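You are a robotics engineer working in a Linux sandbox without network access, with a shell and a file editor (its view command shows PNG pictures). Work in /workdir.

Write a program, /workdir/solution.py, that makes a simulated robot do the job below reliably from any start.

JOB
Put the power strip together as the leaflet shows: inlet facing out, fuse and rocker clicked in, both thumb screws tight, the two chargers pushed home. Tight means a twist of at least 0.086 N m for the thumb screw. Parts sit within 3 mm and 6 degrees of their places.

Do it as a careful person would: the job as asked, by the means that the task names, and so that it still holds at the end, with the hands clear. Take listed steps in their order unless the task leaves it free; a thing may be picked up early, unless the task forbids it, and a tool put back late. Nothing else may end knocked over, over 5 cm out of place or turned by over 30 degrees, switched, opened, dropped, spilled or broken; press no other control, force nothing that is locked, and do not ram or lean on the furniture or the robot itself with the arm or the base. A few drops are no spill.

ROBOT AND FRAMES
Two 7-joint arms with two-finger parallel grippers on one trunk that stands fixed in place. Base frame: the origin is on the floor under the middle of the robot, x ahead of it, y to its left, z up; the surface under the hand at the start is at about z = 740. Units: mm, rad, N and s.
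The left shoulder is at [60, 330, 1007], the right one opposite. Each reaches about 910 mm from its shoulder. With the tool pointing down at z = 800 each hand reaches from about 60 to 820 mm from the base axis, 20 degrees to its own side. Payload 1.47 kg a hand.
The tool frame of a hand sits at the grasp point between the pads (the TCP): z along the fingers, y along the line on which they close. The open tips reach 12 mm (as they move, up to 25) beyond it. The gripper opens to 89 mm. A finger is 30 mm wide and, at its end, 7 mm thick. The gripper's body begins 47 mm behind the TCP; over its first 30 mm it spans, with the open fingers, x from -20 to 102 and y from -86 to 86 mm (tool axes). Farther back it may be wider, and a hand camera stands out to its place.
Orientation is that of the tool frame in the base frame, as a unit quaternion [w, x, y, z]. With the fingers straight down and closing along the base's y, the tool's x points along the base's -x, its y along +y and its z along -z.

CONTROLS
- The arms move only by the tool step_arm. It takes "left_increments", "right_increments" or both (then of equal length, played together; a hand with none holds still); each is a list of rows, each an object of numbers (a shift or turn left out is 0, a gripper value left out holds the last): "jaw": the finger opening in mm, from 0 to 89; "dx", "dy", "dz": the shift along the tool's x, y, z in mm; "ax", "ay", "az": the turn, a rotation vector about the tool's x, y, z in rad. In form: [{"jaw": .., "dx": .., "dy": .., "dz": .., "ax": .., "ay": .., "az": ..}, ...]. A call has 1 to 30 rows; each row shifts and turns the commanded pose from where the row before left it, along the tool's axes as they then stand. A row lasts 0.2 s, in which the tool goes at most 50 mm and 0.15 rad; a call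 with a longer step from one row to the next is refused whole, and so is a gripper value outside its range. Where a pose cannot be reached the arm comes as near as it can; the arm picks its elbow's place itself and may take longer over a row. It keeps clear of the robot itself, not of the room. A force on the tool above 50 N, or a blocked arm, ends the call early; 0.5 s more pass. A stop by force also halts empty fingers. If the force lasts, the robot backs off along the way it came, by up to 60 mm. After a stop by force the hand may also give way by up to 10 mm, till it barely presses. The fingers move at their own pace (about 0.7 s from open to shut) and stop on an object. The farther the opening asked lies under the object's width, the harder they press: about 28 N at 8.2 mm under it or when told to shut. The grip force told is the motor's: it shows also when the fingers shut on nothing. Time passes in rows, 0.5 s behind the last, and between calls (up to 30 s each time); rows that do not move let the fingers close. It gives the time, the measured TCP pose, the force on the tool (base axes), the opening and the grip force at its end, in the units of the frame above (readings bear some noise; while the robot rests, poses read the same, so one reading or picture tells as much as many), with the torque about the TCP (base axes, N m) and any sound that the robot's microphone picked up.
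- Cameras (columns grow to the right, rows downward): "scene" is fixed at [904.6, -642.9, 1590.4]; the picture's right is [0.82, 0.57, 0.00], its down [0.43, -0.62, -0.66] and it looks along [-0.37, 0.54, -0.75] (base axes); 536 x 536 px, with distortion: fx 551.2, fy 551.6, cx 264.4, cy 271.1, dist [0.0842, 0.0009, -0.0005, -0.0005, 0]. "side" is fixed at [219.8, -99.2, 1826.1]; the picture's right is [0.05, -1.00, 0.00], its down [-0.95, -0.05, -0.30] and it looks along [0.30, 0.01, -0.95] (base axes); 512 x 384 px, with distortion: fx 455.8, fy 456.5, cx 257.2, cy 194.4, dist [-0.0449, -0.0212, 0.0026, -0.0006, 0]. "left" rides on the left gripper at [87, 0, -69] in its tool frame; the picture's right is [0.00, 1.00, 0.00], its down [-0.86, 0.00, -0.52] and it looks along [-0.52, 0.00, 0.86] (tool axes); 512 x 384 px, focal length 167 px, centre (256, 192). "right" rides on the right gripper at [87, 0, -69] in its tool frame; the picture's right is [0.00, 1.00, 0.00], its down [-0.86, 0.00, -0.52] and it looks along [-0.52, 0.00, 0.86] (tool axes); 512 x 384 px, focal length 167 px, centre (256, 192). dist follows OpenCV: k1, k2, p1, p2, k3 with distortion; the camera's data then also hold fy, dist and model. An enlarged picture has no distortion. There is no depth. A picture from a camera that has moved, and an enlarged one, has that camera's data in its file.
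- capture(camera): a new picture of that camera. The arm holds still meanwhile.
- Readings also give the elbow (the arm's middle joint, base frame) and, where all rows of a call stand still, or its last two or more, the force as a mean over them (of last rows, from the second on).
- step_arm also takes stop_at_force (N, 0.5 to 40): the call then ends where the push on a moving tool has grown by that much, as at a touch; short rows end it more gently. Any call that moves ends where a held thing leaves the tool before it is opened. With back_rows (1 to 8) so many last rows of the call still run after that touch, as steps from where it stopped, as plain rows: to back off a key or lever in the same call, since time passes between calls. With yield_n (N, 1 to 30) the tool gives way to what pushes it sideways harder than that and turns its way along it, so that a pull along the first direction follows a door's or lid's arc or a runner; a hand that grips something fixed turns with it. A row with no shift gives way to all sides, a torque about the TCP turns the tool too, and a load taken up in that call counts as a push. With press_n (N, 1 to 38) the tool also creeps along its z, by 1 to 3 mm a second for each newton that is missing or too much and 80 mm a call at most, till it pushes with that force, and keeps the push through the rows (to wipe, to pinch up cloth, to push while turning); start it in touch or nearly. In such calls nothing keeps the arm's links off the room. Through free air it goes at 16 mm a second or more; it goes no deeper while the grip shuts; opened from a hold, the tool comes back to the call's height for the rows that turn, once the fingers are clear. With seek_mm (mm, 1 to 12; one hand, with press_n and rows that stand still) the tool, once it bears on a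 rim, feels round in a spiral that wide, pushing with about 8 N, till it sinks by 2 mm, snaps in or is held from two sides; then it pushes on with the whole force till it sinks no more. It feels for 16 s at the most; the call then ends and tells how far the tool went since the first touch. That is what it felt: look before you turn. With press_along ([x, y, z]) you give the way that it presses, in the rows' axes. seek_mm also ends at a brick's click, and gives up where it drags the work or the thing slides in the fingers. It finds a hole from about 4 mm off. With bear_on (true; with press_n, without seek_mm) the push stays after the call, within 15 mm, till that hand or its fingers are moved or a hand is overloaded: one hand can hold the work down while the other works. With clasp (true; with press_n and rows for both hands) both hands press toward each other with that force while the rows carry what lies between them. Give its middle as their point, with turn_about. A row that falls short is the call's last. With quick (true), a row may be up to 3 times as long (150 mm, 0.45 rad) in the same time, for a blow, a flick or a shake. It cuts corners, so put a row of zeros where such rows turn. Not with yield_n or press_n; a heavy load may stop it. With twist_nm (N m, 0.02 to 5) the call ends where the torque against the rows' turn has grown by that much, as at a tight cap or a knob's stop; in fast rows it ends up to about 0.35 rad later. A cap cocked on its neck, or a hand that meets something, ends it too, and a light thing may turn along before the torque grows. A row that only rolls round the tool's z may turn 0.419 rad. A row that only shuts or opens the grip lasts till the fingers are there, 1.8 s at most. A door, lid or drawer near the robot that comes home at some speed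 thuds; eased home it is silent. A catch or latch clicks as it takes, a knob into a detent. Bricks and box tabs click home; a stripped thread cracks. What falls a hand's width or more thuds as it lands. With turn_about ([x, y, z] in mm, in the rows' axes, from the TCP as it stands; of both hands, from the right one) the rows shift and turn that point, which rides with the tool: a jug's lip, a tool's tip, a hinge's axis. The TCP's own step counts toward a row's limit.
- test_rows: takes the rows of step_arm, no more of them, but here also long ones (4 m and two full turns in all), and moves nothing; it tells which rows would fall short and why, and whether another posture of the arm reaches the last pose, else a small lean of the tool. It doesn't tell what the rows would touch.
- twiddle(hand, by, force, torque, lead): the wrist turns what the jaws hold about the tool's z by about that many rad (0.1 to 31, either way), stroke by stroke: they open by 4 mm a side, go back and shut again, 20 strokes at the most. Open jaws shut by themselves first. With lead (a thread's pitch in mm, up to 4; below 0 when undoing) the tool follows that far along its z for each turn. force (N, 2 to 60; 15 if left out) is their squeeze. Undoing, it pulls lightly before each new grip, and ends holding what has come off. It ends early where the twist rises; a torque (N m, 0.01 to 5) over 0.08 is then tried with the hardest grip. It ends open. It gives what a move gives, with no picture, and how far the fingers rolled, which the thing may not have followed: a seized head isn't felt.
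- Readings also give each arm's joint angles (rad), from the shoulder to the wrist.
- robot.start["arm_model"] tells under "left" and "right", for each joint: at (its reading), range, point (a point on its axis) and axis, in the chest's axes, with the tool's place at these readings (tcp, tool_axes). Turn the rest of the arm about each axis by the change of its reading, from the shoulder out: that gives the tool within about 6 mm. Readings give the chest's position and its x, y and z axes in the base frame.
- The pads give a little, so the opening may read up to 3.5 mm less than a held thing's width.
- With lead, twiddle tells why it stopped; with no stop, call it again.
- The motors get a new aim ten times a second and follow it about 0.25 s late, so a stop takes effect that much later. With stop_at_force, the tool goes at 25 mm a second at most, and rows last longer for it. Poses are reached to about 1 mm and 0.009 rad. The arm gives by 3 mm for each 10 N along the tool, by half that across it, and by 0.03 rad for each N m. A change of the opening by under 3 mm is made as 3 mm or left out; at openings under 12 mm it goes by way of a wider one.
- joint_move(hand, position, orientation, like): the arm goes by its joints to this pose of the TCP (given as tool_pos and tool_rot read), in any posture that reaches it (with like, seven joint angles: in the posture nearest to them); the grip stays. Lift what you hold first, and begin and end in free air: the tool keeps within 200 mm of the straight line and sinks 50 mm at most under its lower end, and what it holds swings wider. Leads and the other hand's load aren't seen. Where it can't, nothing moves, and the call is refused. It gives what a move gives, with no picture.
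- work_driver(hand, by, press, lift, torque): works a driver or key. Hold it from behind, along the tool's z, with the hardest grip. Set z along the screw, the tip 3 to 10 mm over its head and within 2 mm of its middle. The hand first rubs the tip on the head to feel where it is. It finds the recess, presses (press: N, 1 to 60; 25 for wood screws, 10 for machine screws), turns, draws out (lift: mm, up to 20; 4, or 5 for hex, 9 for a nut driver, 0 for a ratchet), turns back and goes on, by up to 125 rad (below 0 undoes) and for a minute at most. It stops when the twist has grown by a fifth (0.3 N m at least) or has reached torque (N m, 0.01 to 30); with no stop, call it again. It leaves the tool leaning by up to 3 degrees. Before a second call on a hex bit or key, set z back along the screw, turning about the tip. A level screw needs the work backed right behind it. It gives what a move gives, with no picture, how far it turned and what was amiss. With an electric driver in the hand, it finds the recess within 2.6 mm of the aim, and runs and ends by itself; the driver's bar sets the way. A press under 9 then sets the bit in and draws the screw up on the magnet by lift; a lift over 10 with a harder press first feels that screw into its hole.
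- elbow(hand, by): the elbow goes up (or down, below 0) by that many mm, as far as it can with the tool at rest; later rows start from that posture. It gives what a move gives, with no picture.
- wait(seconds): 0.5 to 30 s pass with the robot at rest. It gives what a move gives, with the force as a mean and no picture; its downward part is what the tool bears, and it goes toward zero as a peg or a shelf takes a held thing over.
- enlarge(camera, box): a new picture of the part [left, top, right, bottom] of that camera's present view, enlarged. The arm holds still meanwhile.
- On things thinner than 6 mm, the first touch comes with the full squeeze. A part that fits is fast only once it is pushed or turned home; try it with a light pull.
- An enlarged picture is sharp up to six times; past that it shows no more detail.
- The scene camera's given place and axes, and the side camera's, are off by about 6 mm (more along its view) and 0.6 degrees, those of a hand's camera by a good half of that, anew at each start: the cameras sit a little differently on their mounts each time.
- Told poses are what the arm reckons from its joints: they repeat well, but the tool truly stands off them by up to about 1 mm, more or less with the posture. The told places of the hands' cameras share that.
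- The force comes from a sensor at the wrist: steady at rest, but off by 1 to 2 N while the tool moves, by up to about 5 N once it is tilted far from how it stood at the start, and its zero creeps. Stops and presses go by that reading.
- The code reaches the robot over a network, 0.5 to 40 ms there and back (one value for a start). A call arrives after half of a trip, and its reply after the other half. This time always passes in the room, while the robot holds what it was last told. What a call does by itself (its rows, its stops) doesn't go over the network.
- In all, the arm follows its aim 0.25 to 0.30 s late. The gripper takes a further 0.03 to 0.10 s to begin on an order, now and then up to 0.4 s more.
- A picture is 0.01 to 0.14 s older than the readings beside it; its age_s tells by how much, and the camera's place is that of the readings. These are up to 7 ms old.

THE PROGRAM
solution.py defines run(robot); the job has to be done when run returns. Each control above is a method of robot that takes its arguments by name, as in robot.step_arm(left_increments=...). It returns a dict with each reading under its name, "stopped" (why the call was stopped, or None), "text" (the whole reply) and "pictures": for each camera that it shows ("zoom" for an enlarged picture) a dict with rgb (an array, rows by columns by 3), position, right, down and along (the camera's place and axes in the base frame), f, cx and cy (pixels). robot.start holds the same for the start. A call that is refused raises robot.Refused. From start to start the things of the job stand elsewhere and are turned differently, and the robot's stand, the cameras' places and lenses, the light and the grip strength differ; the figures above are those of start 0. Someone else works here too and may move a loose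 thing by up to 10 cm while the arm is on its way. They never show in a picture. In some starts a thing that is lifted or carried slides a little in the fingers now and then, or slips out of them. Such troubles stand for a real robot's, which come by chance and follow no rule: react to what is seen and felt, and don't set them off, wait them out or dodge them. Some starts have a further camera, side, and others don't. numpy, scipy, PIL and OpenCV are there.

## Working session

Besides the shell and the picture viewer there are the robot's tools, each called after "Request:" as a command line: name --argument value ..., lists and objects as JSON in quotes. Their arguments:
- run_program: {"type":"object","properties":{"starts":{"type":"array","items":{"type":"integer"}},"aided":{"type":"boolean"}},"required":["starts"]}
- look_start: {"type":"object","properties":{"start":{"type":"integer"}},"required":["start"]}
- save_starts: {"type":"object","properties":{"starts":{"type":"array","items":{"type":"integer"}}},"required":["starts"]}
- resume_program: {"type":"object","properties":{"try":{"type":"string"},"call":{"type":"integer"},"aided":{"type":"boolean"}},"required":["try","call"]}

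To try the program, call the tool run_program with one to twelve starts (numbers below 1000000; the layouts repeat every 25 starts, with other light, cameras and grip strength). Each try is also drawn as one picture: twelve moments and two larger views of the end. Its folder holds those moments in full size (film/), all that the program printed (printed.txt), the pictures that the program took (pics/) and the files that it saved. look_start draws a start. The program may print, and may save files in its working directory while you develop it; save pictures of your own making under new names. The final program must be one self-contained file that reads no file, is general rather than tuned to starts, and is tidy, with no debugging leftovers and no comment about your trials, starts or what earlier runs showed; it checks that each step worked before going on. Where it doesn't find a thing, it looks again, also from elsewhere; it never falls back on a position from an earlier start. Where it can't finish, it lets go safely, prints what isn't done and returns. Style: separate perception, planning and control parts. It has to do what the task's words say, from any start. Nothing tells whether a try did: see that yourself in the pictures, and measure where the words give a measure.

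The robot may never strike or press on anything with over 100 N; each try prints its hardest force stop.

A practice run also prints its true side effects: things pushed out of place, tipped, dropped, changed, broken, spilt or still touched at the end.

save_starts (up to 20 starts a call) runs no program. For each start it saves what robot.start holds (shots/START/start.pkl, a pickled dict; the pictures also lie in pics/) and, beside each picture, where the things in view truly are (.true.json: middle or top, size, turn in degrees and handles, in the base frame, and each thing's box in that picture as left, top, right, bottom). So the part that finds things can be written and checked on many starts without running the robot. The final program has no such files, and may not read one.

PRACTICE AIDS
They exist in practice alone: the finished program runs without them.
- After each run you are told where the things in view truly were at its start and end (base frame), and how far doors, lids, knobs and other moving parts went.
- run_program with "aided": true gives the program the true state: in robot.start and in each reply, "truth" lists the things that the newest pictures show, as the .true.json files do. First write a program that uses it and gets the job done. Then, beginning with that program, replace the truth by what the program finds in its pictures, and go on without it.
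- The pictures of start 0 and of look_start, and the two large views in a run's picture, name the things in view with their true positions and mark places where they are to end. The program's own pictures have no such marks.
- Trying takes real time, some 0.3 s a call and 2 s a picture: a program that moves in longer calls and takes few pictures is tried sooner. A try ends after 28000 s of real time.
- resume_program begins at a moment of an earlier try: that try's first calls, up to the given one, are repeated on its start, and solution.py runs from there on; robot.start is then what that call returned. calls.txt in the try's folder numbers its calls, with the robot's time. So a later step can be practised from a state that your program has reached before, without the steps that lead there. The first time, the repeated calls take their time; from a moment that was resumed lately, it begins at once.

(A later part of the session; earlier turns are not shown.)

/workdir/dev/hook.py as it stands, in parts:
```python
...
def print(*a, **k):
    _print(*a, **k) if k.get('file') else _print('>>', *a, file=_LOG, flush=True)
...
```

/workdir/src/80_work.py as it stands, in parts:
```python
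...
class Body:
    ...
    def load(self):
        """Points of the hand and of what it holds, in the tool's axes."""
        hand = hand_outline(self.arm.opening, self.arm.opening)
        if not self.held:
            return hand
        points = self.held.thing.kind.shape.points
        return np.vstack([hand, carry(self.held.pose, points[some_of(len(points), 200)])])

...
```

```bash
cd /workdir && cat > dev/starts.py <<'EOF'
import pickle,glob,numpy as np
rows=[]
for f in sorted(glob.glob('shots/*/start.pkl')):
    try: s=pickle.load(open(f,'rb'))
    except Exception as e: print(f,e); continue
    n=int(f.split('/')[1])
    rows.append([n,n%25,*s['left_tool_pos'],*s['right_tool_pos'],*s['left_elbow'],*s['right_elbow']])
R=np.array(rows)
np.set_printoptions(suppress=True,linewidth=200,precision=0)
print(len(R)); print(R.min(0)); print(R.max(0))
print(R[np.argsort(-R[:,3])[:12]])
print(R[np.argsort(R[:,6])[:12]])
for l in (7,0,3): print(R[R[:,1]==l])
EOF
python3 dev/starts.py; cut -c1-170 runs/050_start2120/log.txt | sed -n 150,400p
```

```text
185
[   0.    0.  290.   58.  983.  354. -362.  985.  -22.  177. 1221.    8. -522. 1231.]
[2159.   24.  600.  658. 1094.  568.  -49. 1094.  194.  536. 1305.  199. -168. 1305.]
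[[2157.    7.  290.  658. 1058.  444. -129. 1044.   22.  325. 1302.   76. -346. 1304.]
 [2125.    0.  355.  602. 1084.  412. -211. 1054.   49.  304. 1303.   73. -468. 1270.]
 [2032.    7.  490.  398. 1046.  384.  -77. 1059.   93.  241. 1289.   51. -345. 1304.]
 [2057.    7.  452.  382. 1016.  445. -125. 1002.   34.  303. 1302.   76. -332. 1304.]
 [2113.   13.  451.  378. 1022.  388.  -49. 1052.   48.  238. 1290.   61. -324. 1305.]
 [2088.   13.  407.  345. 1047.  388.  -55. 1090.   16.  177. 1259.   59. -326. 1305.]
 [2132.    7.  410.  322. 1027.  460.  -53. 1020.   46.  536. 1221.  111. -296. 1298.]
 [2071.   21.  427.  321. 1031.  456.  -81.  985.   18.  445. 1278.   99. -305. 1301.]
 [2107.    7.  480.  321. 1001.  456.  -73. 1022.  109.  529. 1222.   99. -304. 1301.]
 [2077.    2.  444.  307.  999.  383.  -81. 1088.   48.  465. 1272.   50. -347. 1304.]
 [2040.   15.  480.  304.  993.  427. -180. 1049.   80.  446. 1280.   88. -439. 1283.]
 [2021.   21.  432.  304. 1004.  379.  -98. 1081.   14.  373. 1298.   47. -364. 1302.]]
[[2108.    8.  479.  117. 1018.  461. -362. 1001.   99.  309. 1301.   54. -492. 1257.]
 [2062.   12.  443.  133. 1027.  465. -359. 1024.   71.  341. 1304.   54. -245. 1292.]
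 [2058.    8.  456.   84. 1029.  482. -344. 1000.   93.  309. 1302.   75. -467. 1271.]
 [2133.    8.  442.  137. 1038.  416. -335. 1056.   68.  343. 1304.   27. -168. 1255.]
 [2048.   23.  382.   86. 1061.  435. -335. 1053.   45.  349. 1304.   30. -467. 1270.]
 [2008.    8.  492.   91. 1026.  417. -334. 1056.  121.  300. 1297.   28. -169. 1255.]
 [2056.    6.  447.  121. 1022.  546. -330. 1007.   76.  330. 1304.  140. -463. 1261.]
 [  14.   14.  380.   96. 1066.  507. -327.  986.   41.  355. 1303.  101. -449. 1277.]
 [   6.    6.  446.  122. 1017.  453. -322.  993.   76.  330. 1304.   59. -483. 1262.]
 [2054.    4.  450.  110. 1021.  426. -322. 1051.   79.  318. 1304.   28. -173. 1258.]
 [2148.   23.  455.   89. 1004.  461. -314.  989.   93.  309. 1302.   67. -475. 1267.]
 [2129.    4.  439.  145. 1052.  431. -313. 1064.   61.  345. 1304.   31. -457. 1275.]]
[[2007.    7.  362.  289. 1093.  445. -126. 1059.    5.  498. 1247.   73. -335. 1304.]
 [2032.    7.  490.  398. 1046.  384.  -77. 1059.   93.  241. 1289.   51. -345. 1304.]
 [2057.    7.  452.  382. 1016.  445. -125. 1002.   34.  303. 1302.   76. -332. 1304.]
 [2082.    7.  378.  268. 1085.  445. -128. 1014.   17.  482. 1259.   76. -337. 1304.]
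 [2107.    7.  480.  321. 1001.  456.  -73. 1022.  109.  529. 1222.   99. -304. 1301.]
 [2132.    7.  410.  322. 1027.  460.  -53. 1020.   46.  536. 1221.  111. -296. 1298.]
 [2157.    7.  290.  658. 1058.  444. -129. 1044.   22.  325. 1302.   76. -346. 1304.]
 [   7.    7.  354.  298. 1094.  383.  -78. 1081.  -21.  480. 1251.   51. -345. 1304.]]
[[   0.    0.  410.  215. 1046.  545. -289.  999.   16.  382. 1297.  154. -460. 1258.]
 [2000.    0.  412.  212. 1090.  427. -178. 1009.   20.  377. 1298.   87. -434. 1285.]
 [2025.    0.  426.  181. 1064.  439. -147.  993.   39.  363. 1302.   95. -392. 1296.]
 [2050.    0.  440.  143. 1020.  364. -144. 1079.   64.  342. 1304.   35. -413. 1292.]
 [2075.    0.  479.  236. 1013.  414. -207. 1093.  109.  449. 1276.   75. -457. 1276.]
 [2100.    0.  450.  226. 1003.  421. -192. 1033.   81.  438. 1284.   81. -449. 1279.]
 [2125.    0.  355.  602. 1084.  412. -211. 1054.   49.  304. 1303.   73. -468. 1270.]
 [2150.    0.  549.  217.  995.  427. -178. 1027.  183.  437. 1256.   86. -435. 1284.]]
[[2003.    3.  420.  194. 1031.  438. -150. 1048.   32.  370. 1301.   92. -401. 1294.]
 [2028.    3.  452.  214. 1079.  435. -158. 1031.   66.  395. 1297.   91. -411. 1292.]
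 [2053.    3.  419.  196. 1016.  432. -166. 1044.   31.  370. 1301.   89. -420. 1289.]
 [2078.    3.  416.  202. 1015.  411. -213. 1088.   27.  374. 1300.   72. -463. 1273.]
 [2103.    3.  430.  172. 1017.  463. -178.  998.   47.  357. 1303.  121. -431. 1280.]
 [2128.    3.  440.  144. 1059.  473. -250.  987.   64.  346. 1304.   85. -419. 1290.]
 [2153.    3.  435.  158. 1039.  435. -156. 1018.   54.  351. 1304.   92. -409. 1292.]
 [   3.    3.  459.  192. 1069.  481. -259. 1019.   76.  379. 1300.  120. -486. 1254.]]
  #175 t167.1 step r n5 j {'stop_at_force': 5} [ 595.8 -195.7  830.7] F [-0.1  0.   0.2] w 8.8 28.0 
  fit#176 held rail e0.81 c0.96 seen0.94 d [ 0.24 -0.04  0.06] [-0.01 -0.01  0.03] at [ 595.19 -218.78  804.42] 0.81/0.81/0.60
  #177 t174.4 step r n30 j {'stop_at_force': 3.5} [ 595.8 -195.7  796.6] F [-0.2  0.1  0.2] w 8.8 28.0 
  #178 t176.8 step r n8 j {'stop_at_force': 3.5} [ 596.3 -195.6  789.3] F [0.  0.1 0.9] w 8.8 27.6  stopped in row 8 (right hand): force
  high -0.33
  #179 t177.9 step r n2 j13.8  [ 596.2 -195.6  789.3] F [-0.2  0.2  0.6] w 14.0 0.0 
  #180 t179.5 step r n5 j  [ 595.6 -196.3  833.4] F [-0.5  0.   0.2] w 14.0 0.1 
  #181 t181.6 step r n5 j89.0  [ 595.7 -195.9  834.5] F [-0.1  0.3  0.4] w 88.8 0.1 
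  fit#182 locate base e0.82 c0.74 seen0.83 d [0.37 0.16 0.04] [-0.   -0.02 -0.07] at [ 585.73 -179.58  747.04] 0.82/0.82
  fit#183 inspect rail e0.66 c0.58 seen1.00 d [-0.41  0.13 -0.  ] [-0.    0.   -0.93] at [ 594.79 -218.46  763.04] 0.66/0.67
  fit#183 inspect rail e0.78 c0.54 seen0.99 d [ 0.58  0.21 -0.12] [ 0.02 -0.    0.05] at [ 595.78 -218.37  762.93] 0.66/0.78/0.73
  misfit [-0.21  0.58 -0.09  0.05]
== state 2 call 183 cpu 79
STEP 2 rail
 plan rail [758.52 101.79 749.73] 1.3s ('left', 'w', 8.5, 'lean', 30, 30, 'cost', 3.44, True, array([-6.75, 23.  , 27.46]))
  #184 t185.9 join r n0 j  [ 289.7 -470.4 1019.6] F [0.  0.3 0.1] w 88.8 0.0 dq 0.02
  #185 t187.6 join l n0 j  [585.1 404.6 988.4] F [ 0.  -0.3 -0.1] w 88.8 0.1 dq 0.03
  #186 t189.2 join l n0 j  [756.2 126.6 826.7] F [0.3 0.4 0.2] w 88.8 0.2 dq 0.02
  fit#187 follow rail e0.86 c1.00 seen1.00 d [-1.09 -0.63 -0.49] [ 0.02  0.06 -0.14] at [757.43 101.16 749.24] 
  #188 t191.4 step l n4 j22.5  [756.7 126.  826.8] F [-0.2 -0.5  0.2] w 22.5 0.0 
  #189 t192.2 step l n1 j  [756.  125.4 827. ] F [-0.2 -0.4  0.3] w 22.5 0.0 
  #190 t194.9 step l n11 j {'stop_at_force': 5} [755.7 125.5 776.1] F [ 0.  -0.6  0.4] w 22.5 0.1 
  #191 t196.2 step l n2 j0.0  [755.8 125.5 776.3] F [ 0.3 -0.2  0.7] w 8.8 28.0 
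  #192 t197.6 step l n4 j  [755.5 125.2 805.1] F [-0.1 -0.1 -0.5] w 8.8 28.1 
  fit#193 held rail e0.89 c0.97 seen0.89 d [0.66 0.01 0.06] [ 0.1  -0.04 -0.07] at [758.42 101.09 778.3 ] 0.89/0.88/0.88
  #194 t199.1 join l n0 j  [755.3 125.4 844.6] F [-0.1 -0.1 -0.7] w 8.8 28.1 dq 0.01
  #195 t201.0 join l n0 j  [ 567.7 -195.2  850.6] F [ 0.3 -0.1 -0.3] w 8.8 27.7 dq 0.01
  fit#196 held rail e0.79 c0.96 seen0.89 d [ 0.01 -0.02  0.06] [-0.01 -0.01  0.11] at [ 576.01 -218.13  823.66] 0.79/0.79/0.77
  fit#197 locate base e0.87 c0.79 seen0.67 d [-0.44  0.21  0.01] [ 0.02 -0.01 -0.03] at [ 585.29 -179.37  747.01] 0.87/0.87
  #198 t203.7 step l n5 j {'stop_at_force': 5} [ 567.4 -195.7  830.8] F [-0.2 -0.3  0. ] w 8.8 27.6 
  fit#199 held rail e0.85 c0.96 seen0.89 d [-0.03  0.01 -0.05] [ 0.12 -0.05 -0.02] at [ 575.58 -218.73  803.83] 0.85/0.84/0.84
  #200 t211.1 step l n30 j {'stop_at_force': 3.5} [ 566.9 -195.7  795.7] F [ 0.2 -0.5  0.1] w 8.8 28.0 
  #201 t213.5 step l n8 j {'stop_at_force': 3.5} [ 567.  -196.1  789.5] F [-0.1  0.   1.1] w 8.8 27.7  stopped in row 8 (left hand): force
  high -0.38
  #202 t214.7 step l n2 j13.8  [ 566.6 -195.9  789.7] F [ 0.  -0.3  0.2] w 14.0 0.1 
  #203 t216.2 step l n5 j  [ 566.6 -195.6  834.7] F [ 0.2 -0.5  0.1] w 14.0 0.0 
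  #204 t218.4 step l n5 j89.0  [ 566.7 -195.6  834.8] F [ 0.2 -0.6  0.1] w 88.5 0.0 
  fit#205 locate base e0.88 c0.73 seen0.78 d [-0.23  0.11 -0.09] [ 0.02 -0.01 -0.02] at [ 585.06 -179.26  746.91] 0.88/0.88
  fit#206 inspect rail e0.78 c0.99 seen1.00 d [-0.09 -0.29 -0.04] [ 0.01  0.   -0.1 ] at [ 575.41 -218.55  762.85] 0.78/0.47
  fit#206 inspect rail e0.78 c0.99 seen1.00 d [-0.09 -0.29 -0.04] [ 0.01  0.   -0.1 ] at [ 575.41 -218.55  762.85] 0.78/0.79/0.79
  misfit [ 0.29 -0.09 -0.03  0.1 ]
== state 3 call 206 cpu 84
STEP 3 fuse
 plan fuse [474.39 -79.02 743.15] 61.3s ('right', 'w', 32.0, 'lean', 0, 0, 'cost', 4.71, True, array([-0.  ,  0.  , 23.97]))
  #207 t247.3 join l n0 j  [ 584.2  292.3 1004. ] F [ 0.1 -0.1  0. ] w 88.5 0.1 dq 0.03
  #208 t248.9 join l n0 j  [ 289.4  469.8 1019.6] F [ 0.2 -0.3  0.2] w 88.5 0.0 dq 0.02
  #209 t251.6 join r n0 j  [474.6 -79.1 817.5] F [0.  0.3 0.1] w 88.8 0.2 dq 0.02
  fit#210 follow fuse e0.78 c0.75 seen1.00 d [ 0.03 -0.62  0.26] [-0.   -0.   -0.15] at [474.42 -79.63 743.41] 
  #211 t254.1 step r n3 j46.0  [473.6 -79.1 817.6] F [0.  0.5 0.2] w 45.5 0.0 
  #212 t254.8 step r n1 j  [474.7 -79.9 817.6] F [0.1 0.5 0. ] w 45.5 0.1 
  #213 t257.4 step r n10 j {'stop_at_force': 5} [474.6 -79.8 767. ] F [ 0.   0.3 -0.1] w 45.5 0.1 
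  #214 t259.5 step r n12 j {'stop_at_force': 3} [474.7 -79.6 763.6] F [0.  0.4 0.3] w 45.5 0.1  stopped in row 8 (right hand): force
  #215 t260.2 step r n1 j  [474.2 -79.8 766.7] F [-0.1  0.1 -0.1] w 45.5 0.0 
  #216 t261.8 step r n3 j0.0  [474.1 -79.8 766.7] F [-0.1  0.   0. ] w 0.0 22.8 
  #217 t263.3 step r n3 j46.0  [474.1 -79.8 766.7] F [-0.3  0.1 -0.2] w 45.5 0.2 
>> fuse: the fingers shut to 0.0 mm, not on the fuse
  #218 t264.9 step r n5 j  [474.6 -79.4 812.6] F [-0.2  0.5 -0.1] w 45.5 0.0 
  #219 t266.4 step r n3 j89.0  [474.6 -79.6 811.7] F [-0.3  0.1 -0.2] w 88.8 0.1 
  #220 t268.6 join r n0 j  [400.6 -79.8 987.1] F [ 0.1  0.3 -0.4] w 88.8 0.1 dq 0.01
  fit#225 rescan switch block e0.89 c1.00 seen1.00 d [0.18 0.35 0.08] [ 0.06  0.01 -0.71] at [433.14  35.01 758.97] 
  fit#226 rescan rocker e0.88 c1.00 seen1.00 d [-0.29 -0.36 -0.05] [-0.02 -0.01 -0.13] at [ 489.19 -284.35  747.94] 
  fit#227 rescan thumb screw e0.78 c0.76 seen1.00 d [-0.07 -0.54 -0.01] [-0.    0.01 -0.14] at [ 417.57 -184.31  748.85] 
  ident#228 thumb screw e0.24 c0.66 seen0.92 s0.18 [ 589. -323.  768.] [1.   0.   0.06]
  ident#229 thumb screw e0.43 c0.31 seen0.99 s0.21 [ 568. -296.  763.] [ 1.   -0.    0.01]
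  ident#230 thumb screw e0.78 c0.73 seen1.00 s0.62 [ 417. -184.  749.] [ 1. -0. -0.]
  ident#231 thumb screw e0.37 c0.53 seen0.99 s0.24 [ 568. -308.  765.] [ 1. -0.  0.]
  ident#232 thumb screw e0.31 c0.47 seen0.97 s0.18 [ 569. -151.  761.] [ 1.   -0.    0.01]
  fit#233 rescan fuse e0.00 c0.00 seen1.00 d [ 0.75 -0.51 -0.29] [-0.   -0.   -1.32] at [475.17 -80.15 743.11] 
  FORGET fuse [474. -80. 743.] look_over
  ident#234 fuse e0.70 c1.00 seen1.00 s0.70 [ 440. -161.  743.] [ 1.  0. -0.]
  #235 t275.8 join r n0 j  [ 439.1 -158.5  857. ] F [ 0.1  0.4 -0.2] w 88.8 0.0 dq 0.13
  #237 t278.5 join r n0 j  [ 442.3 -160.7  856.8] F [0.  0.1 0.1] w 88.8 0.1 dq 0.07
  #239 t281.4 join r n0 j  [ 438.9 -163.   857.6] F [-0.5  0.5  0.1] w 88.8 0.1 dq 0.02
  fit#236 study fuse e0.84 c0.98 seen1.00 d [ 0.02  1.03 -0.04] [-13.82   5.84  -0.44] at [ 439.73 -159.52  743.15] 
  fit#238 study fuse e0.51 c0.79 seen1.00 d [ 0.02  1.03 -0.04] [-13.82   5.84  -0.44] at [ 439.73 -159.52  743.15] 
  fit#240 study fuse e0.71 c0.96 seen1.00 d [ 0.02  1.03 -0.04] [-13.82   5.84  -0.44] at [ 439.73 -159.52  743.15] 
  STUDIED fuse s0.70 kept True [ 439.73 -159.52  743.15] 67 90 9s
== state 3b call 240 cpu 124
STEP 3 fuse
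  fit#241 locate base e0.80 c0.71 seen0.75 d [-0.01 -0.2   0.14] [-0.01 -0.02  0.05] at [ 585.05 -179.47  747.14] 0.80/0.79
  fit#242 inspect earth bar e0.72 c0.38 seen1.00 d [ 0.64  0.07 -0.01] [ 0.01 -0.01 -0.38] at [ 585.66 -218.4   762.63] 0.72/0.72
  fit#242 inspect earth bar e0.72 c0.38 seen1.00 d [ 0.64  0.07 -0.01] [ 0.01 -0.01 -0.38] at [ 585.66 -218.4   762.63] 0.72/0.72/0.82
  misfit [-0.07  0.64  0.    0.38]
  fit#243 locate base e0.78 c0.65 seen0.74 d [ 0.13 -0.1   0.11] [ 0.   -0.02 -0.01] at [ 585.18 -179.57  747.11] 0.78/0.78
  fit#244 inspect rail e0.72 c0.54 seen0.96 d [1.4  0.36 0.03] [ 0.03 -0.01 -0.92] at [ 596.04 -218.22  763.14] 0.72/0.62
  fit#244 inspect rail e0.72 c0.54 seen0.96 d [1.4  0.36 0.03] [ 0.03 -0.01 -0.92] at [ 596.04 -218.22  763.14] 0.72/0.73/0.74
  misfit [-0.36  1.4   0.08  0.92]
  fit#245 locate base e0.80 c0.71 seen0.75 d [-0.08  0.05  0.13] [ 0.   -0.02 -0.01] at [ 585.1  -179.52  747.13] 0.80/0.76
  fit#246 inspect rail e0.72 c0.58 seen1.00 d [ 0.51 -0.43 -0.03] [ 0.   -0.   -0.19] at [ 576.07 -218.95  763.09] 0.72/0.68
  fit#246 inspect rail e0.72 c0.58 seen1.00 d [ 0.51 -0.43 -0.03] [ 0.   -0.   -0.19] at [ 576.07 -218.95  763.09] 0.72/0.72/0.73
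  misfit [ 0.43  0.51 -0.03  0.19]
 plan fuse [ 439.73 -159.52  743.15] 77.6s ('right', 'w', 6.3, 'lean', 30, 33, 'cost', 11.33, True, array([14.  ,  0.  , 20.39]))
  #247 t325.6 join r n0 j  [ 437.8 -158.6  817.9] F [-0.7  0.1  0.7] w 88.8 0.0 dq 0.01
  fit#248 follow thumb screw e0.79 c0.81 seen1.00 d [-0.27  0.5   0.47] [ 0.01 -0.01 -0.71] at [ 417.3  -183.82  749.32] 
  fit#249 tight fuse e0.73 c0.89 seen0.93 d [-0.4  -0.71  0.38] [0.01 0.01 0.16] at [ 439.33 -160.23  743.53] 
 plan fuse [ 439.33 -160.23  743.53] 69.3s ('right', 'w', 6.3, 'lean', 30, 33, 'cost', 12.77, True, array([14.  ,  0.  , 20.39]))
  #250 t356.5 join r n0 j  [ 437.8 -160.   817.7] F [-0.5  0.1  0.6] w 88.8 0.1 dq 0.00
  fit#251 follow thumb screw e0.80 c0.69 seen1.00 d [ 0.17 -0.7   0.  ] [ 0.   -0.    0.03] at [ 417.47 -184.52  749.33] 
  fit#252 tight fuse e0.74 c0.93 seen0.90 d [ 0.43 -0.36  0.11] [-0.  -0.  -0.1] at [ 439.76 -160.59  743.64] 
  #253 t359.0 step r n5 j12.0  [ 437.4 -159.2  818. ] F [-0.8 -0.1  0.6] w 11.5 0.0 
  #254 t359.7 step r n1 j  [ 438.  -160.4  818. ] F [-0.7  0.2  0.7] w 11.5 0.0 
  #255 t362.2 step r n10 j {'stop_at_force': 5} [ 438.5 -159.6  770.7] F [-0.6 -0.1  0.6] w 11.5 0.0 
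  #256 t363.7 step r n12 j {'stop_at_force': 3} [ 438.3 -160.   769.3] F [-0.7  0.   1.1] w 11.5 0.0  stopped in row 5 (right hand): force
  #257 t364.5 step r n1 j  [ 438.3 -160.   769.3] F [-0.9  0.1  0.8] w 11.5 0.1 
  #258 t365.6 step r n2 j0.0  [ 438.3 -160.   769.3] F [-0.8  0.1  0.7] w 6.5 27.3 
  #259 t367.2 step r n5 j  [ 438.2 -159.7  804.8] F [-0.8  0.2  0.3] w 6.5 27.1 
  fit#260 held fuse e0.82 c1.00 seen0.63 d [1.23 0.02 0.1 ] [-0.07  0.23 -0.26] at [ 440.78 -160.85  779.3 ] 0.82/0.84
  #261 t369.2 join r n0 j  [582.3 -81.7 840.9] F [-0.9 -0.2  0.6] w 6.5 27.4 dq 0.00
  fit#262 held fuse e0.90 c1.00 seen0.62 d [-0.1  -0.02  0.12] [0.03 0.08 0.09] at [584.98 -75.   816.66] 0.90/0.91
  fit#263 locate base e0.76 c0.77 seen0.49 d [ 0.21 -0.38  0.1 ] [ 0.01  0.   -0.02] at [ 585.31 -179.91  747.1 ] 0.76/0.76
  #264 t371.0 step r n4 j {'stop_at_force': 5} [582.6 -82.1 821.7] F [-0.9  0.2  0.6] w 6.5 27.0 
  fit#265 held fuse e0.93 c1.00 seen0.62 d [-0.12  0.01  0.16] [-0.    0.01 -0.01] at [585.04 -75.54 797.01] 0.93/0.93
  #266 t376.7 step r n26 j {'stop_at_force': 3.5} [582.8 -82.7 795.7] F [-0.7  0.2  1.2] w 6.5 27.4  stopped in row 24 (right hand): force
  high 0.97
  #267 t377.8 step r n2 j12.0  [582.8 -82.7 795.7] F [-0.8  0.   0.8] w 12.0 0.1 
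  #268 t379.3 step r n5 j  [582.6 -82.  840.5] F [-0.7 -0.1  0.5] w 12.0 0.0 
  #269 t381.5 step r n5 j89.0  [582.6 -81.9 840.7] F [-0.7 -0.1  0.6] w 88.8 0.0 
  fit#270 locate base e0.83 c0.87 seen0.23 d [0.15 0.03 0.28] [ 0.03 -0.04 -0.1 ] at [ 585.46 -179.87  747.28] 0.83/0.83
  fit#271 inspect fuse e0.84 c1.00 seen1.00 d [-0.22 -0.12  5.82] [-0.   -0.08  0.06] at [585.54 -76.01 771.65] 0.36/0.84/0.86
  misfit [ 0.12 -0.22  5.82  0.1 ]
  #272 t385.2 join r n0 j  [585.5 -76.1 843.2] F [-0.4  0.3 -0.3] w 88.8 0.0 dq 0.03
  fit#273 locate base e0.79 c0.84 seen0.49 d [0.41 0.97 0.19] [ 0.04 -0.01  0.02] at [ 585.87 -178.91  747.19] 0.79/0.79
  #274 t387.6 step r n5 j0.0  [585.7 -76.1 843.4] F [-0.4  0.4 -0.3] w 0.0 22.6 
  #275 t389.7 step r n8 j {'stop_at_force': 5} [585.8 -74.7 804.4] F [-0.5  0.3 -0.1] w 0.0 22.4 
  #276 t392.1 step r n14 j {'stop_at_force': 3.5} [586.2 -74.7 797.7] F [-0.7  0.1  0.4] w 0.0 21.8  stopped in row 10 (right hand): force
  #277 t393.3 step r n3 j {'press_n': 8, 'press_along': [-0.11, -0.21, 0.97]} [586.2 -74.8 797.2] F [-1.6  0.2  8.2] w 0.0 22.1 
  pressed 8 high 4.1
  #278 t394.4 step r n3 j {'press_n': 14, 'press_along': [-0.11, -0.22, 0.97]} [586.2 -75.  796.3] F [-0.2  0.2 13. ] w 0.0 22.1 
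  pressed 13 high 3.2
  #279 t395.5 step r n3 j {'press_n': 19, 'press_along': [-0.11, -0.23, 0.97]} [586.5 -75.  795.5] F [-0.9  0.  17.2] w 0.0 22.6 
  pressed 17 high 2.4
  #280 t396.7 step r n3 j {'press_n': 24, 'press_along': [-0.11, -0.23, 0.97]} [586.4 -75.  795.3] F [-3.3 -1.8 24.6] w 0.0 22.8 
  pressed 25 high 2.2
  #281 t397.8 step r n3 j {'press_n': 29, 'press_along': [-0.11, -0.23, 0.97]} [586.3 -75.1 795.2] F [-4.5 -2.  31.5] w 0.0 21.9 
  pressed 32 high 2.1
  #282 t398.9 step r n3 j {'press_n': 34, 'press_along': [-0.12, -0.24, 0.96]} [586.1 -75.1 795.1] F [-3.1 -2.  35.9] w 0.0 22.0 
  pressed 36 high 2.0
  #283 t400.1 step r n3 j {'press_n': 38, 'press_along': [-0.12, -0.24, 0.96]} [586.  -75.1 795. ] F [-2.6 -1.2 39.6] w 0.0 22.4 
  pressed 40 high 1.9
  #284 t401.2 step r n3 j {'press_n': 38, 'press_along': [-0.12, -0.25, 0.96]} [586.  -75.2 795. ] F [-1.8 -0.6 40.3] w 0.0 22.0 
  pressed 40 high 1.9
  #285 t402.9 step r n5 j  [576.  -79.4 809.9] F [-0.2  0.4  0.4] w 0.0 23.0 
  #286 t405.3 step r n5 j89.0  [575.8 -79.4 809.6] F [-0.3  0.4  0. ] w 88.8 0.0 
>> fuse: the fuse didn't click
  #287 t406.8 step r n5 j  [577.7 -78.4 854.1] F [-0.5  0.2 -0.1] w 88.8 0.2 
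  #288 t409.4 join r n0 j  [501.5 -79.3 987. ] F [-0.5  0.1 -0.2] w 88.8 0.2 dq 0.10
  ident#293 green charger e0.74 c0.94 seen1.00 s0.71 [661. 155. 766.] [-0.  1. -0.]
  fit#294 rescan switch block e0.91 c0.96 seen1.00 d [-0.03  0.59  0.05] [-0.01  0.04  0.12] at [433.11  35.6  759.01] 
  fit#295 rescan thumb screw e0.87 c0.83 seen1.00 d [-0.03  0.81 -0.47] [-0.01  0.02 -0.06] at [ 417.43 -183.71  748.86] 
  fit#296 tight thumb screw e0.74 c0.93 seen1.00 d [-0.02 -0.29 -0.01] [ 0.02 -0.01  0.12] at [ 649.28 -246.65  748.89] 
  fit#297 rescan fuse e0.85 c0.94 seen0.97 d [-1.58  0.45 -4.45] [ 0.02  3.66 -0.61] at [583.96 -75.56 767.2 ] 
  #298 t414.5 join r n0 j  [583.1 -73.4 881. ] F [-0.6  0.2 -0.6] w 88.8 0.0 dq 0.02
  #300 t417.3 join r n0 j  [586.4 -76.  880.7] F [-0.5  0.4  0.2] w 88.8 0.1 dq 0.02
  #302 t420.1 join r n0 j  [582.9 -77.5 881.3] F [-0.6  0.3  0. ] w 88.8 0.0 dq 0.04
  fit#299 study fuse e0.79 c0.91 seen0.96 d [-0.39 -0.17  1.54] [-175.34    1.68   16.94] at [583.57 -75.73 768.74] 
  fit#301 study fuse e0.62 c1.00 seen0.90 d [-0.39 -0.17  1.54] [-175.34    1.68   16.94] at [583.57 -75.73 768.74] 
  fit#303 study fuse e0.72 c0.86 seen0.95 d [-0.39 -0.17  1.54] [-175.34    1.68   16.94] at [583.57 -75.73 768.74] 
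  STUDIED fuse s0.67 kept True [583.57 -75.73 768.74] -69 83 8s
== state 3c call 303 cpu 210
STEP 3 fuse
  fit#304 locate base e0.75 c0.98 seen0.30 d [-1.92 -0.56  0.12] [ 0.04 -0.    0.1 ] at [ 583.95 -179.47  747.12] 0.37/0.75
  fit#305 inspect fuse e0.75 c0.88 seen0.97 d [-0.63  0.21  2.37] [ 0.    5.96 -0.61] at [583.4  -75.28 768.07] 0.59/0.65/0.75
  misfit [-0.21 -0.63  2.38  5.99]
  #306 t430.2 join r n0 j  [584.3 -75.9 843.3] F [-0.3  0.2 -0.1] w 88.8 0.1 dq 0.01
  #307 t431.8 step r n3 j39.0  [584.  -75.7 843.2] F [-0.4  0.2 -0.1] w 39.2 0.0 
  fit#308 locate base e0.78 c0.90 seen0.24 d [ 0.18 -0.27  0.36] [0.01 0.02 0.02] at [ 584.13 -179.74  747.36] 0.78/0.78
  #309 t436.8 step r n21 j {'stop_at_force': 3.5} [584.1 -75.6 792.3] F [-0.4  0.4  0. ] w 39.2 0.0 
  fit#310 locate base e0.75 c0.75 seen0.15 d [0.62 0.27 0.58] [-0.    0.01  0.05] at [ 584.75 -179.47  747.58] 0.75/0.75
  #311 t437.8 step r n1 j  [585.2 -74.6 792.9] F [-0.6  0.5  0.1] w 39.2 0.1 
  fit#312 locate base e0.74 c0.73 seen0.16 d [-0.47 -0.37  0.5 ] [-0.02  0.02  0.  ] at [ 584.28 -179.85  747.5 ] 0.74/0.75
  #313 t438.8 step r n1 j  [584.  -75.8 792.6] F [-0.3  0.2 -0.1] w 39.2 0.0 
  fit#314 locate base e0.73 c0.76 seen0.15 d [ 0.23 -0.02  0.35] [-0.03  0.02  0.02] at [ 584.51 -179.86  747.35] 0.73/0.73
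  #315 t439.8 step r n1 j  [584.8 -75.1 792.7] F [-0.5  0.4 -0.1] w 39.2 0.0 
  fit#316 locate base e0.76 c0.74 seen0.15 d [ 0.05 -0.11  0.31] [-0.03  0.02 -0.02] at [ 584.56 -179.97  747.31] 0.76/0.76
  #317 t440.7 step r n1 j  [583.8 -75.9 792.6] F [-0.5  0.2  0.2] w 39.2 0.0 
  fit#318 locate base e0.72 c0.70 seen0.15 d [0.01 0.22 0.37] [-0.03  0.01  0.02] at [ 584.57 -179.76  747.37] 0.72/0.73
  #319 t441.7 step r n1 j  [585.  -75.2 793.5] F [-0.4  0.5 -0.2] w 39.2 0.2 
  fit#320 locate base e0.75 c0.73 seen0.16 d [-0.17 -0.13  0.41] [-0.03  0.01 -0.  ] at [ 584.4  -179.88  747.41] 0.75/0.75
  #321 t442.7 step r n1 j  [584.  -75.9 792.5] F [-0.3  0.5 -0.2] w 39.2 0.0 
  fit#322 locate base e0.73 c0.75 seen0.15 d [ 0.19 -0.13  0.39] [-0.02  0.02 -0.02] at [ 584.59 -180.02  747.39] 0.73/0.73
  #323 t443.7 step r n1 j  [584.7 -75.1 793.7] F [-0.5  0.5 -0.1] w 39.2 0.2 
  fit#324 locate base e0.74 c0.69 seen0.15 d [-0.21  0.02  0.26] [-0.04  0.02 -0.  ] at [ 584.38 -180.    747.26] 0.74/0.74
  #325 t444.7 step r n1 j  [583.9 -75.8 793.2] F [-0.2  0.6 -0.1] w 39.2 0.0 
  #326 t446.0 step r n2 j30.0  [584.3 -76.3 792.3] F [ 0.1 -0.2  0.4] w 32.5 10.6  stopped in row 2 (right hand): the held thing left the tool
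>> fuse: a move fell short: stopped in row 2 (right hand): the held thing left the tool; the commanded pose is now the measured one
  #327 t447.6 step r n5 j  [584.3 -76.3 837.4] F [-0.3  0.1 -1.8] w 32.0 17.3 
  #328 t449.5 step r n4 j89.0  [584.1 -76.8 836.9] F [-0.3  0.4 -0.2] w 88.8 0.1 
  #329 t451.9 join r n0 j  [510.9 -76.3 987.1] F [-0.3  0.3 -0.4] w 88.8 0.0 dq 0.15
  fit#334 rescan switch block e0.94 c0.93 seen1.00 d [ 0.23 -0.27 -0.04] [ 0.   -0.    0.04] at [433.34  35.33 758.98] 
  fit#335 rescan thumb screw e0.83 c0.83 seen1.00 d [ 0.33 -0.07 -0.01] [ 0.   -0.   -0.06] at [ 417.76 -183.78  748.85] 
  fit#336 tight thumb screw e0.69 c0.93 seen1.00 d [ 0.11 -0.03 -0.07] [ 0.01 -0.01 -0.12] at [ 649.39 -246.68  748.83] 
  fit#337 tight fuse e0.73 c0.88 seen0.96 d [1.61 6.38 0.24] [-0.   -0.   -1.35] at [585.01 -68.9  768.31] 
== state 3d call 337 cpu 213
STEP 3 fuse
 plan fuse [585.01 -68.9  768.31] 81.2s ('left', 'w', 32.0, 'lean', 45, 30, 'cost', 9.49, True, array([11.  ,  0.  , 24.25]))
  #338 t485.2 join r n0 j  [ 290.  -470.4 1019.8] F [-0.1  0.1 -0.1] w 88.8 0.0 dq 0.01
  #339 t487.0 join l n0 j  [531.  260.7 988.5] F [-0.5  0.5 -0.1] w 88.5 0.0 dq 0.01
  #340 t489.4 join l n0 j  [588.8 -59.1 843.2] F [-0.2  0.8 -0.3] w 88.5 0.0 dq 0.01
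  fit#341 tight fuse e0.33 c0.55 seen0.88 d [-5.21  2.82  0.1 ] [-0.   -0.   -0.38] at [579.8  -66.08 768.41] 
  #342 t491.9 join l n0 j  [532.8 260.5 987.8] F [-0.5  0.4  0. ] w 88.5 0.2 dq 0.13
  #343 t494.3 join l n0 j  [ 290.5  469.8 1020.5] F [-0.7  0.   0. ] w 88.5 0.0 dq 0.02
  #344 t497.3 join r n0 j  [ 549.7 -358.1 1053.7] F [-0.2  0.2 -0.2] w 88.8 0.1 dq 0.06
  #345 t499.5 join r n0 j  [658.3 -64.3 896.9] F [0.1 0.5 0.1] w 88.8 0.1 dq 0.01
  fit#350 tight thumb screw e0.68 c0.87 seen1.00 d [-0.55  0.46 -0.  ] [ 0.02 -0.01 -0.35] at [ 648.84 -246.22  748.82] 
  fit#351 tight fuse e0.71 c1.00 seen1.00 d [-0.67  0.19  0.69] [-0.   -0.01  0.69] at [584.34 -68.71 768.99] 
  #352 t503.0 join r n0 j  [583.6 -66.4 882.6] F [-0.2  0.4 -0.2] w 88.8 0.0 dq 0.01
  #354 t505.8 join r n0 j  [587.  -68.6 883.3] F [-0.1  0.4 -0.2] w 88.8 0.0 dq 0.02
  #356 t508.7 join r n0 j  [584.  -70.8 882.9] F [-0.5  0.1  0.1] w 88.8 0.1 dq 0.01
  fit#353 study fuse e0.70 c0.93 seen1.00 d [ 0.22 -0.2   5.08] [-0.    3.07 -0.07] at [584.56 -68.91 774.07] 
  fit#355 study fuse e0.66 c1.00 seen1.00 d [ 0.22 -0.2   5.08] [-0.    3.07 -0.07] at [584.56 -68.91 774.07] 
  fit#357 study fuse e0.67 c0.95 seen1.00 d [ 0.22 -0.2   5.08] [-0.    3.07 -0.07] at [584.56 -68.91 774.07] 
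  STUDIED fuse s0.66 kept True [584.56 -68.91 774.07] -61 81 9s
  #358 t520.9 join r n0 j  [ 289.8 -470.  1020.2] F [-0.2  0.1 -0.1] w 88.8 0.1 dq 0.01
  #359 t523.3 join l n0 j  [531.5 261.1 988.2] F [-0.4  0.5 -0.3] w 88.5 0.0 dq 0.02
  #360 t525.7 join l n0 j  [588.2 -59.2 843.5] F [ 0.   1.  -0.2] w 88.5 0.0 dq 0.01
  fit#361 tight fuse e0.59 c0.59 seen0.89 d [ 0.26 -0.24 -0.12] [-0.   -0.01  0.11] at [584.81 -69.15 773.96] 
  #362 t527.4 step l n3 j46.0  [588.3 -59.1 843.5] F [-0.2  0.8 -0.4] w 46.5 0.1 
  #363 t528.1 step l n1 j  [596.  -59.5 843.6] F [-0.3  0.9 -0.4] w 46.5 0.2 
  #364 t530.6 step l n10 j {'stop_at_force': 5} [588.9 -59.7 798.7] F [ 0.1  0.8 -0.2] w 46.5 0.1 
  #365 t536.6 step l n3 j0.0  [590.1 -59.4 799.4] F [0.6 1.5 2.2] w 34.0 28.3 
  #366 t538.1 step l n5 j  [589.1 -59.2 842.2] F [ 0.1  0.4 -1.7] w 33.5 27.7 
  fit#367 held fuse e0.47 c0.61 seen0.94 d [ 1.01 -1.03  0.36] [ 0.9  -0.   -1.55] at [583.9  -67.9  816.13] 0.47/0.42
  #368 t539.5 join l n0 j  [585.4 -73.6 844.9] F [-0.1  0.6 -0.4] w 0.0 23.4 dq 0.01
>> fuse: the part slipped from the fingers
  FORGET fuse [585. -75. 818.] assemble
  #369 t540.9 step l n4 j  [579.  -81.1 872.8] F [ 0.   0.6 -0.1] w 0.0 22.5 
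  #370 t542.6 step l n5 j  [570.8 -92.9 916.1] F [ 0.   0.5 -0.3] w 0.0 22.6 
  #371 t544.7 step l n5 j89.0  [570.8 -92.9 916. ] F [ 0.2  0.5 -0.2] w 88.8 0.1 
  #372 t547.4 join l n0 j  [ 531.2  267.1 1017.2] F [-0.3 -0.2 -0.2] w 88.8 0.1 dq 0.01
  #373 t549.2 join l n0 j  [ 289.9  469.7 1020.2] F [-0.1 -0.1 -0.3] w 88.8 0.1 dq 0.02
  #374 t551.8 join r n0 j  [511.6 -72.9 986.3] F [-0.1  0.5 -0.5] w 88.8 0.1 dq 0.21
  fit#379 rescan switch block e0.94 c0.93 seen1.00 d [0.04 0.47 0.1 ] [-0.   -0.    0.02] at [433.39  35.81 759.08] 
  fit#380 rescan thumb screw e0.82 c0.85 seen1.00 d [-0.1   0.1   0.02] [ 0.   -0.    0.07] at [ 417.66 -183.68  748.86] 
  fit#381 tight thumb screw e0.66 c0.99 seen1.00 d [ 0.65 -0.4   0.01] [ 0.01 -0.01  0.29] at [ 649.49 -246.63  748.84] 
  ident#382 fuse e0.32 c0.77 seen0.90 s0.27 [568. -28. 758.] [ 1.  0. -0.]
  ident#383 fuse e0.54 c0.95 seen0.93 s0.52 [564. -26. 756.] [ 1.  0. -0.]
  #384 t556.1 join r n0 j  [563.1 -24.  869.9] F [-0.2  0.2  0.1] w 88.8 0.1 dq 0.00
  #386 t558.9 join r n0 j  [566.5 -26.3 871.1] F [-0.4 -0.2 -0.3] w 88.8 0.1 dq 0.01
  #388 t561.9 join r n0 j  [563.5 -28.7 870.5] F [-0.2  0.2 -0.4] w 88.8 0.0 dq 0.03
  fit#385 study fuse e0.47 c0.83 seen1.00 d [12.08 -4.66  1.9 ] [-0.    0.    1.24] at [576.16 -31.04 758.37] 
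  fit#387 study fuse e0.55 c0.92 seen0.98 d [12.08 -4.66  1.9 ] [-0.    0.    1.24] at [576.16 -31.04 758.37] 
  fit#389 study fuse e0.36 c0.90 seen0.97 d [12.08 -4.66  1.9 ] [-0.    0.    1.24] at [576.16 -31.04 758.37] 
  STUDIED fuse s0.44 kept True [576.16 -31.04 758.37] 90 90 8s
== state 3e call 389 cpu 282
STEP 3 fuse
 plan fuse [576.16 -31.04 758.37] 66.3s None
== state plan389 call 389 cpu 326
  FORGET fuse [576. -31. 758.] bring
>> fuse: no grip on the fuse was found
  #390 t593.4 step r n5 j  [563.1 -28.9 915.2] F [-0.4  0.3 -0.6] w 88.8 0.1 
  #391 t596.1 join r n0 j  [489.9 -28.4 987.1] F [-0.1  0.3 -0.7] w 88.8 0.0 dq 0.12
```

```bash
cd /workdir && grep -c "fuse didn't click" runs/0[345]*/log.txt 2>/dev/null | awk -F: '{n++; if($2>0){print; k++}} END{print n,k}'; grep -n "heard" runs/050_start2120/log.txt | cut -c1-200 | head; sed -n 320,330p runs/050_start2120/calls.txt | cut -c1-250; cat src/45_gauge.py; cat src/25_seats.py; cat mk.py | head -30
```

```text
runs/032_start1559/log.txt:1
runs/050_start2120/log.txt:1
56 2
320 441.7 s enlarge
321 442.7 s step_arm
322 442.7 s enlarge
323 443.7 s step_arm
324 443.7 s enlarge
325 444.7 s step_arm
326 446.0 s step_arm
327 447.6 s step_arm
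328 449.5 s step_arm
329 451.9 s joint_move
330 451.9 s enlarge
@dataclass
class Misfit:
    """How far a part is off its seat: along the strip, across it, upward at its higher end, and by what angle."""
    seat: Seat
    along: float
    across: float
    high: float
    angle: float

    def near(self):
        return np.hypot(self.along, self.across) < self.seat.leeway

    def entered(self):
        return self.near() and self.high < self.seat.standoff + 2.8 and self.angle < 12 * DEG

    def home(self):
        return self.near() and self.high < 2.3 and self.angle < 5 * DEG


def nearest_twin(kind, pose, like):
    return max(pose @ kind.twins, key=lambda twin: (twin[:3, :3] * like[:3, :3]).sum())


def expected_pose(scene, seat):
    return scene.of_kind(BASE)[0].pose @ seat.pose


def misfit_of(scene, thing, seat):
    home = expected_pose(scene, seat)
    twin = nearest_twin(thing.kind, home, thing.pose)
    shift, angles = np.split(offset(thing.pose, twin), 2)
    along, across, high = shift @ turn(heading(home[:3, 0]) * Z)
    return Misfit(seat, along, across, high + abs(thing.pose[2, 0] - twin[2, 0]) * thing.kind.shape.high[0],
                  length(np.cross(angles, home[:3, 2]) if thing.kind.symmetry == ROUND else angles))


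def locate_seat(scene, camera, seat, held=None, margin=60):
    """Measures where a seat is, by the base around it or, once that is on, by the cover, which hides its own seat."""
    base = scene.of_kind(BASE)[0]
    if seat is COVER_SEAT:
        return base.pose @ seat.pose
    guide = next((thing for thing in scene.things if thing.seat is COVER_SEAT), base)
    on_base = np.eye(4) if guide is base else COVER_SEAT.pose
    picture = scene.close_up(camera, carry(base.pose @ seat.pose, seat.kind.shape.corners), margin,
                             [guide, held and held.thing])
    if held:
        picture.obstacles.append((held.thing.kind.shape, picture.tool @ held.pose, 1.0))
    level = resting(BASE, turn(heading(base.pose[:3, 0]) * Z), base.position, TABLE) @ on_base
    shape, doubt = guide.kind.shape, covariance_of((1.5, 1.5, 0.4), (0.1, 0.1, 0.25))
    estimate = plainest(0.03, fit(picture, shape, level, Estimate(level, doubt)),
                        best_fit(picture, shape, [level], 3, doubt))
    if estimate.edges > 0.4:
        base.pose = estimate.pose @ inverse(on_base)
        for thing in scene.things:
            thing.pose = base.pose @ thing.seat.pose if thing.seated else thing.pose
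    return base.pose @ seat.pose


def fit_in_seat(picture, seat, home, last_pose):
    """Fits a part as down in its seat, if maybe tipped over, as standing straight but higher, and as lying anyhow."""
    shape, raised = seat.kind.shape, [shifted(home, up * Z) for up in np.arange(0, seat.standoff + 8, 2)]
    down = best_fit(picture, shape, [home], 1, covariance_of((0.7, 0.7, 0.1), (0.1, 0.1, 2)))
    if seat.kind in (BAR, RAIL):
        tipped = [swung(raised[1], way * roll * DEG * home[:3, 0], carry(raised[1], (shape.low[2] + 1.5) * Z))
                  for way in (1, -1) for roll in (30, 50, 70, 90)]
        down = plainest(0.03, down, best_fit(picture, shape, tipped, 2, covariance_of(0.7, 2.5), keep=4))
    return plainest(0.06, down, best_fit(picture, shape, raised, 0.3, covariance_of((0.3, 0.3, 1), (0.1, 0.1, 2))),
                    best_fit(picture, shape, [*raised, last_pose], 1.5, covariance_of(0.7, 2.5), keep=4))


def inspect_seat(scene, camera, thing, seat):
    """Measures how a part lies in its seat. Gives None if it isn't made out there."""
    if not camera.faces(thing.position):
        return None
    home = locate_seat(scene, camera, seat, margin=18 if seat.finish == "clip" else 60)
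    picture = scene.close_up(camera, carry(home, seat.kind.shape.corners), 14, [thing])
    estimate = fit_in_seat(picture, seat, nearest_twin(seat.kind, home, thing.pose), thing.pose)
    if not estimate.plausible or estimate.seen < 0.25:
        return None
    thing.pose, thing.score = estimate.pose, estimate.score
    return misfit_of(scene, thing, seat)


def fit_held(picture, shape, pose):
    """Fits a part between the fingers: as it is thought to sit, or slid and turned, a large part by more."""
    def turned(angles, sag=0):
        return [shifted(swung(pose, way * angle * DEG * axes[:, 1], tips), sag * down)
                for angle in angles for way in (1, -1) if angle or way > 0]

    axes, tips = picture.tool[:3, :3], carry(picture.tool, 18 * Z)
    down, both = axes[2, 1] * axes[:, 1] - Z, np.kron(np.eye(2), axes)
    firm, loose = (both @ covariance_of(*doubts) @ both.T
                   for doubts in (((0.6, 0.5, 0.2), (0.5, 0.15, 0.7)), ((1, 0.5, 1), (1, 2, 0.7))))
    slides = [turned((0, 2, 5, 10, 16, 24))]
    if shape.radius > 30:
        slides.append(turned((0, 5, 10, 16, 24), 15) + turned(range(32, 90, 8)))
    return plainest(0.06, best_fit(picture, shape, [pose], 1.5, firm, axes.T[:2]),
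                    *(best_fit(picture, shape, poses, 8, loose, axes.T[::2]) for poses in slides))


def measure_held(scene, camera, held):
    """Measures how a part sits between the fingers. Tells whether it is there, as far as it can show at all."""
    kind = held.thing.kind
    picture = scene.close_up(camera, carry(camera.arm.pose @ held.pose, kind.shape.corners), 8, [held.thing])
    estimate = fit_held(picture, kind.shape, picture.tool @ held.pose)
    hidden = picture.hidden(carry(picture.tool @ held.pose, kind.shape.points[::5]), picture.obstacles).mean() > 0.55
    seen = estimate.edges > (0.8 if hidden else 0.45) and estimate.colour > 0.15
    if seen:
        before, held.pose = held.pose, inverse(picture.tool) @ estimate.pose
        if kind.symmetry == ROUND:
            held.pose[:3, :3] = turn(aligning(before[:3, 2], held.pose[:3, 2])) @ before[:3, :3]
    return seen or hidden
@dataclass(eq=False)
class Seat:
    """Where a part belongs, in the base's axes."""
    kind: Kind
    pose: np.ndarray
    standoff: float = 0.0       # how far over that it is let go
    finish: str = ""            # what then brings it home
    leeway: float = 2.7         # how far aside it may seem to be; more where only its hole lets it stand so low
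    way_in: tuple = ()          # offsets that it passes on its way down, to keep clear of what stands close


COVER_SEAT = Seat(COVER, frame(None, (0, 0, 28.5)), leeway=4, way_in=((-2.5, 0, 24), (-2.5, 0, 9), (0, 0, 7)))
SEATS = (Seat(BAR, frame(None, (39, 0, FLOOR + 9.5))),
         *(Seat(RAIL, frame(None, (39, y, FLOOR + 10))) for y in (9.5, -9.5)),
         Seat(FUSE, frame(turn(90 * DEG * X), (-104, 0, 18.5)), 4.5, "clip"),
         Seat(SWITCH, frame(None, (-76, 0, FLOOR + 19))),
         Seat(INLET, frame(None, (-144.5, 0, FLOOR + 12.5))),
         *(Seat(CUP, frame(None, (x, 0, FLOOR + 18))) for x in SOCKETS),
         COVER_SEAT,
         Seat(ROCKER, frame(None, (-76, 0, 46)), 2, "press", 5),
         *(Seat(SCREW, frame(None, (x, 0, 45)), 5, "screw", 6) for x in POSTS),
         Seat(GREEN_CHARGER, frame(None, (SOCKETS[0], 0, 44.5)), 12, "plug", 6),
         Seat(YELLOW_CHARGER, frame(None, (SOCKETS[2], 0, 44.5)), 12, "plug", 6))
#!/usr/bin/env python3
# mk.py final | mk.py dev [exp.py] [state.pkl]
import sys,glob,base64,zlib
s=''.join(open(f).read().rstrip('\n')+'\n\n\n' for f in sorted(glob.glob('/workdir/src/*.py'))).rstrip('\n')+'\n'
if sys.argv[1]=='dev':
    s+=open('/workdir/dev/hook.py').read()
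    for a in sys.argv[2:]:
        s+=open(a).read() if a.endswith('.py') else f'\nSTATE={base64.b64encode(zlib.compress(open(a,"rb").read()))!r}\n'
open('/workdir/solution.py','w').write(s);compile(s,'solution.py','exec')
```

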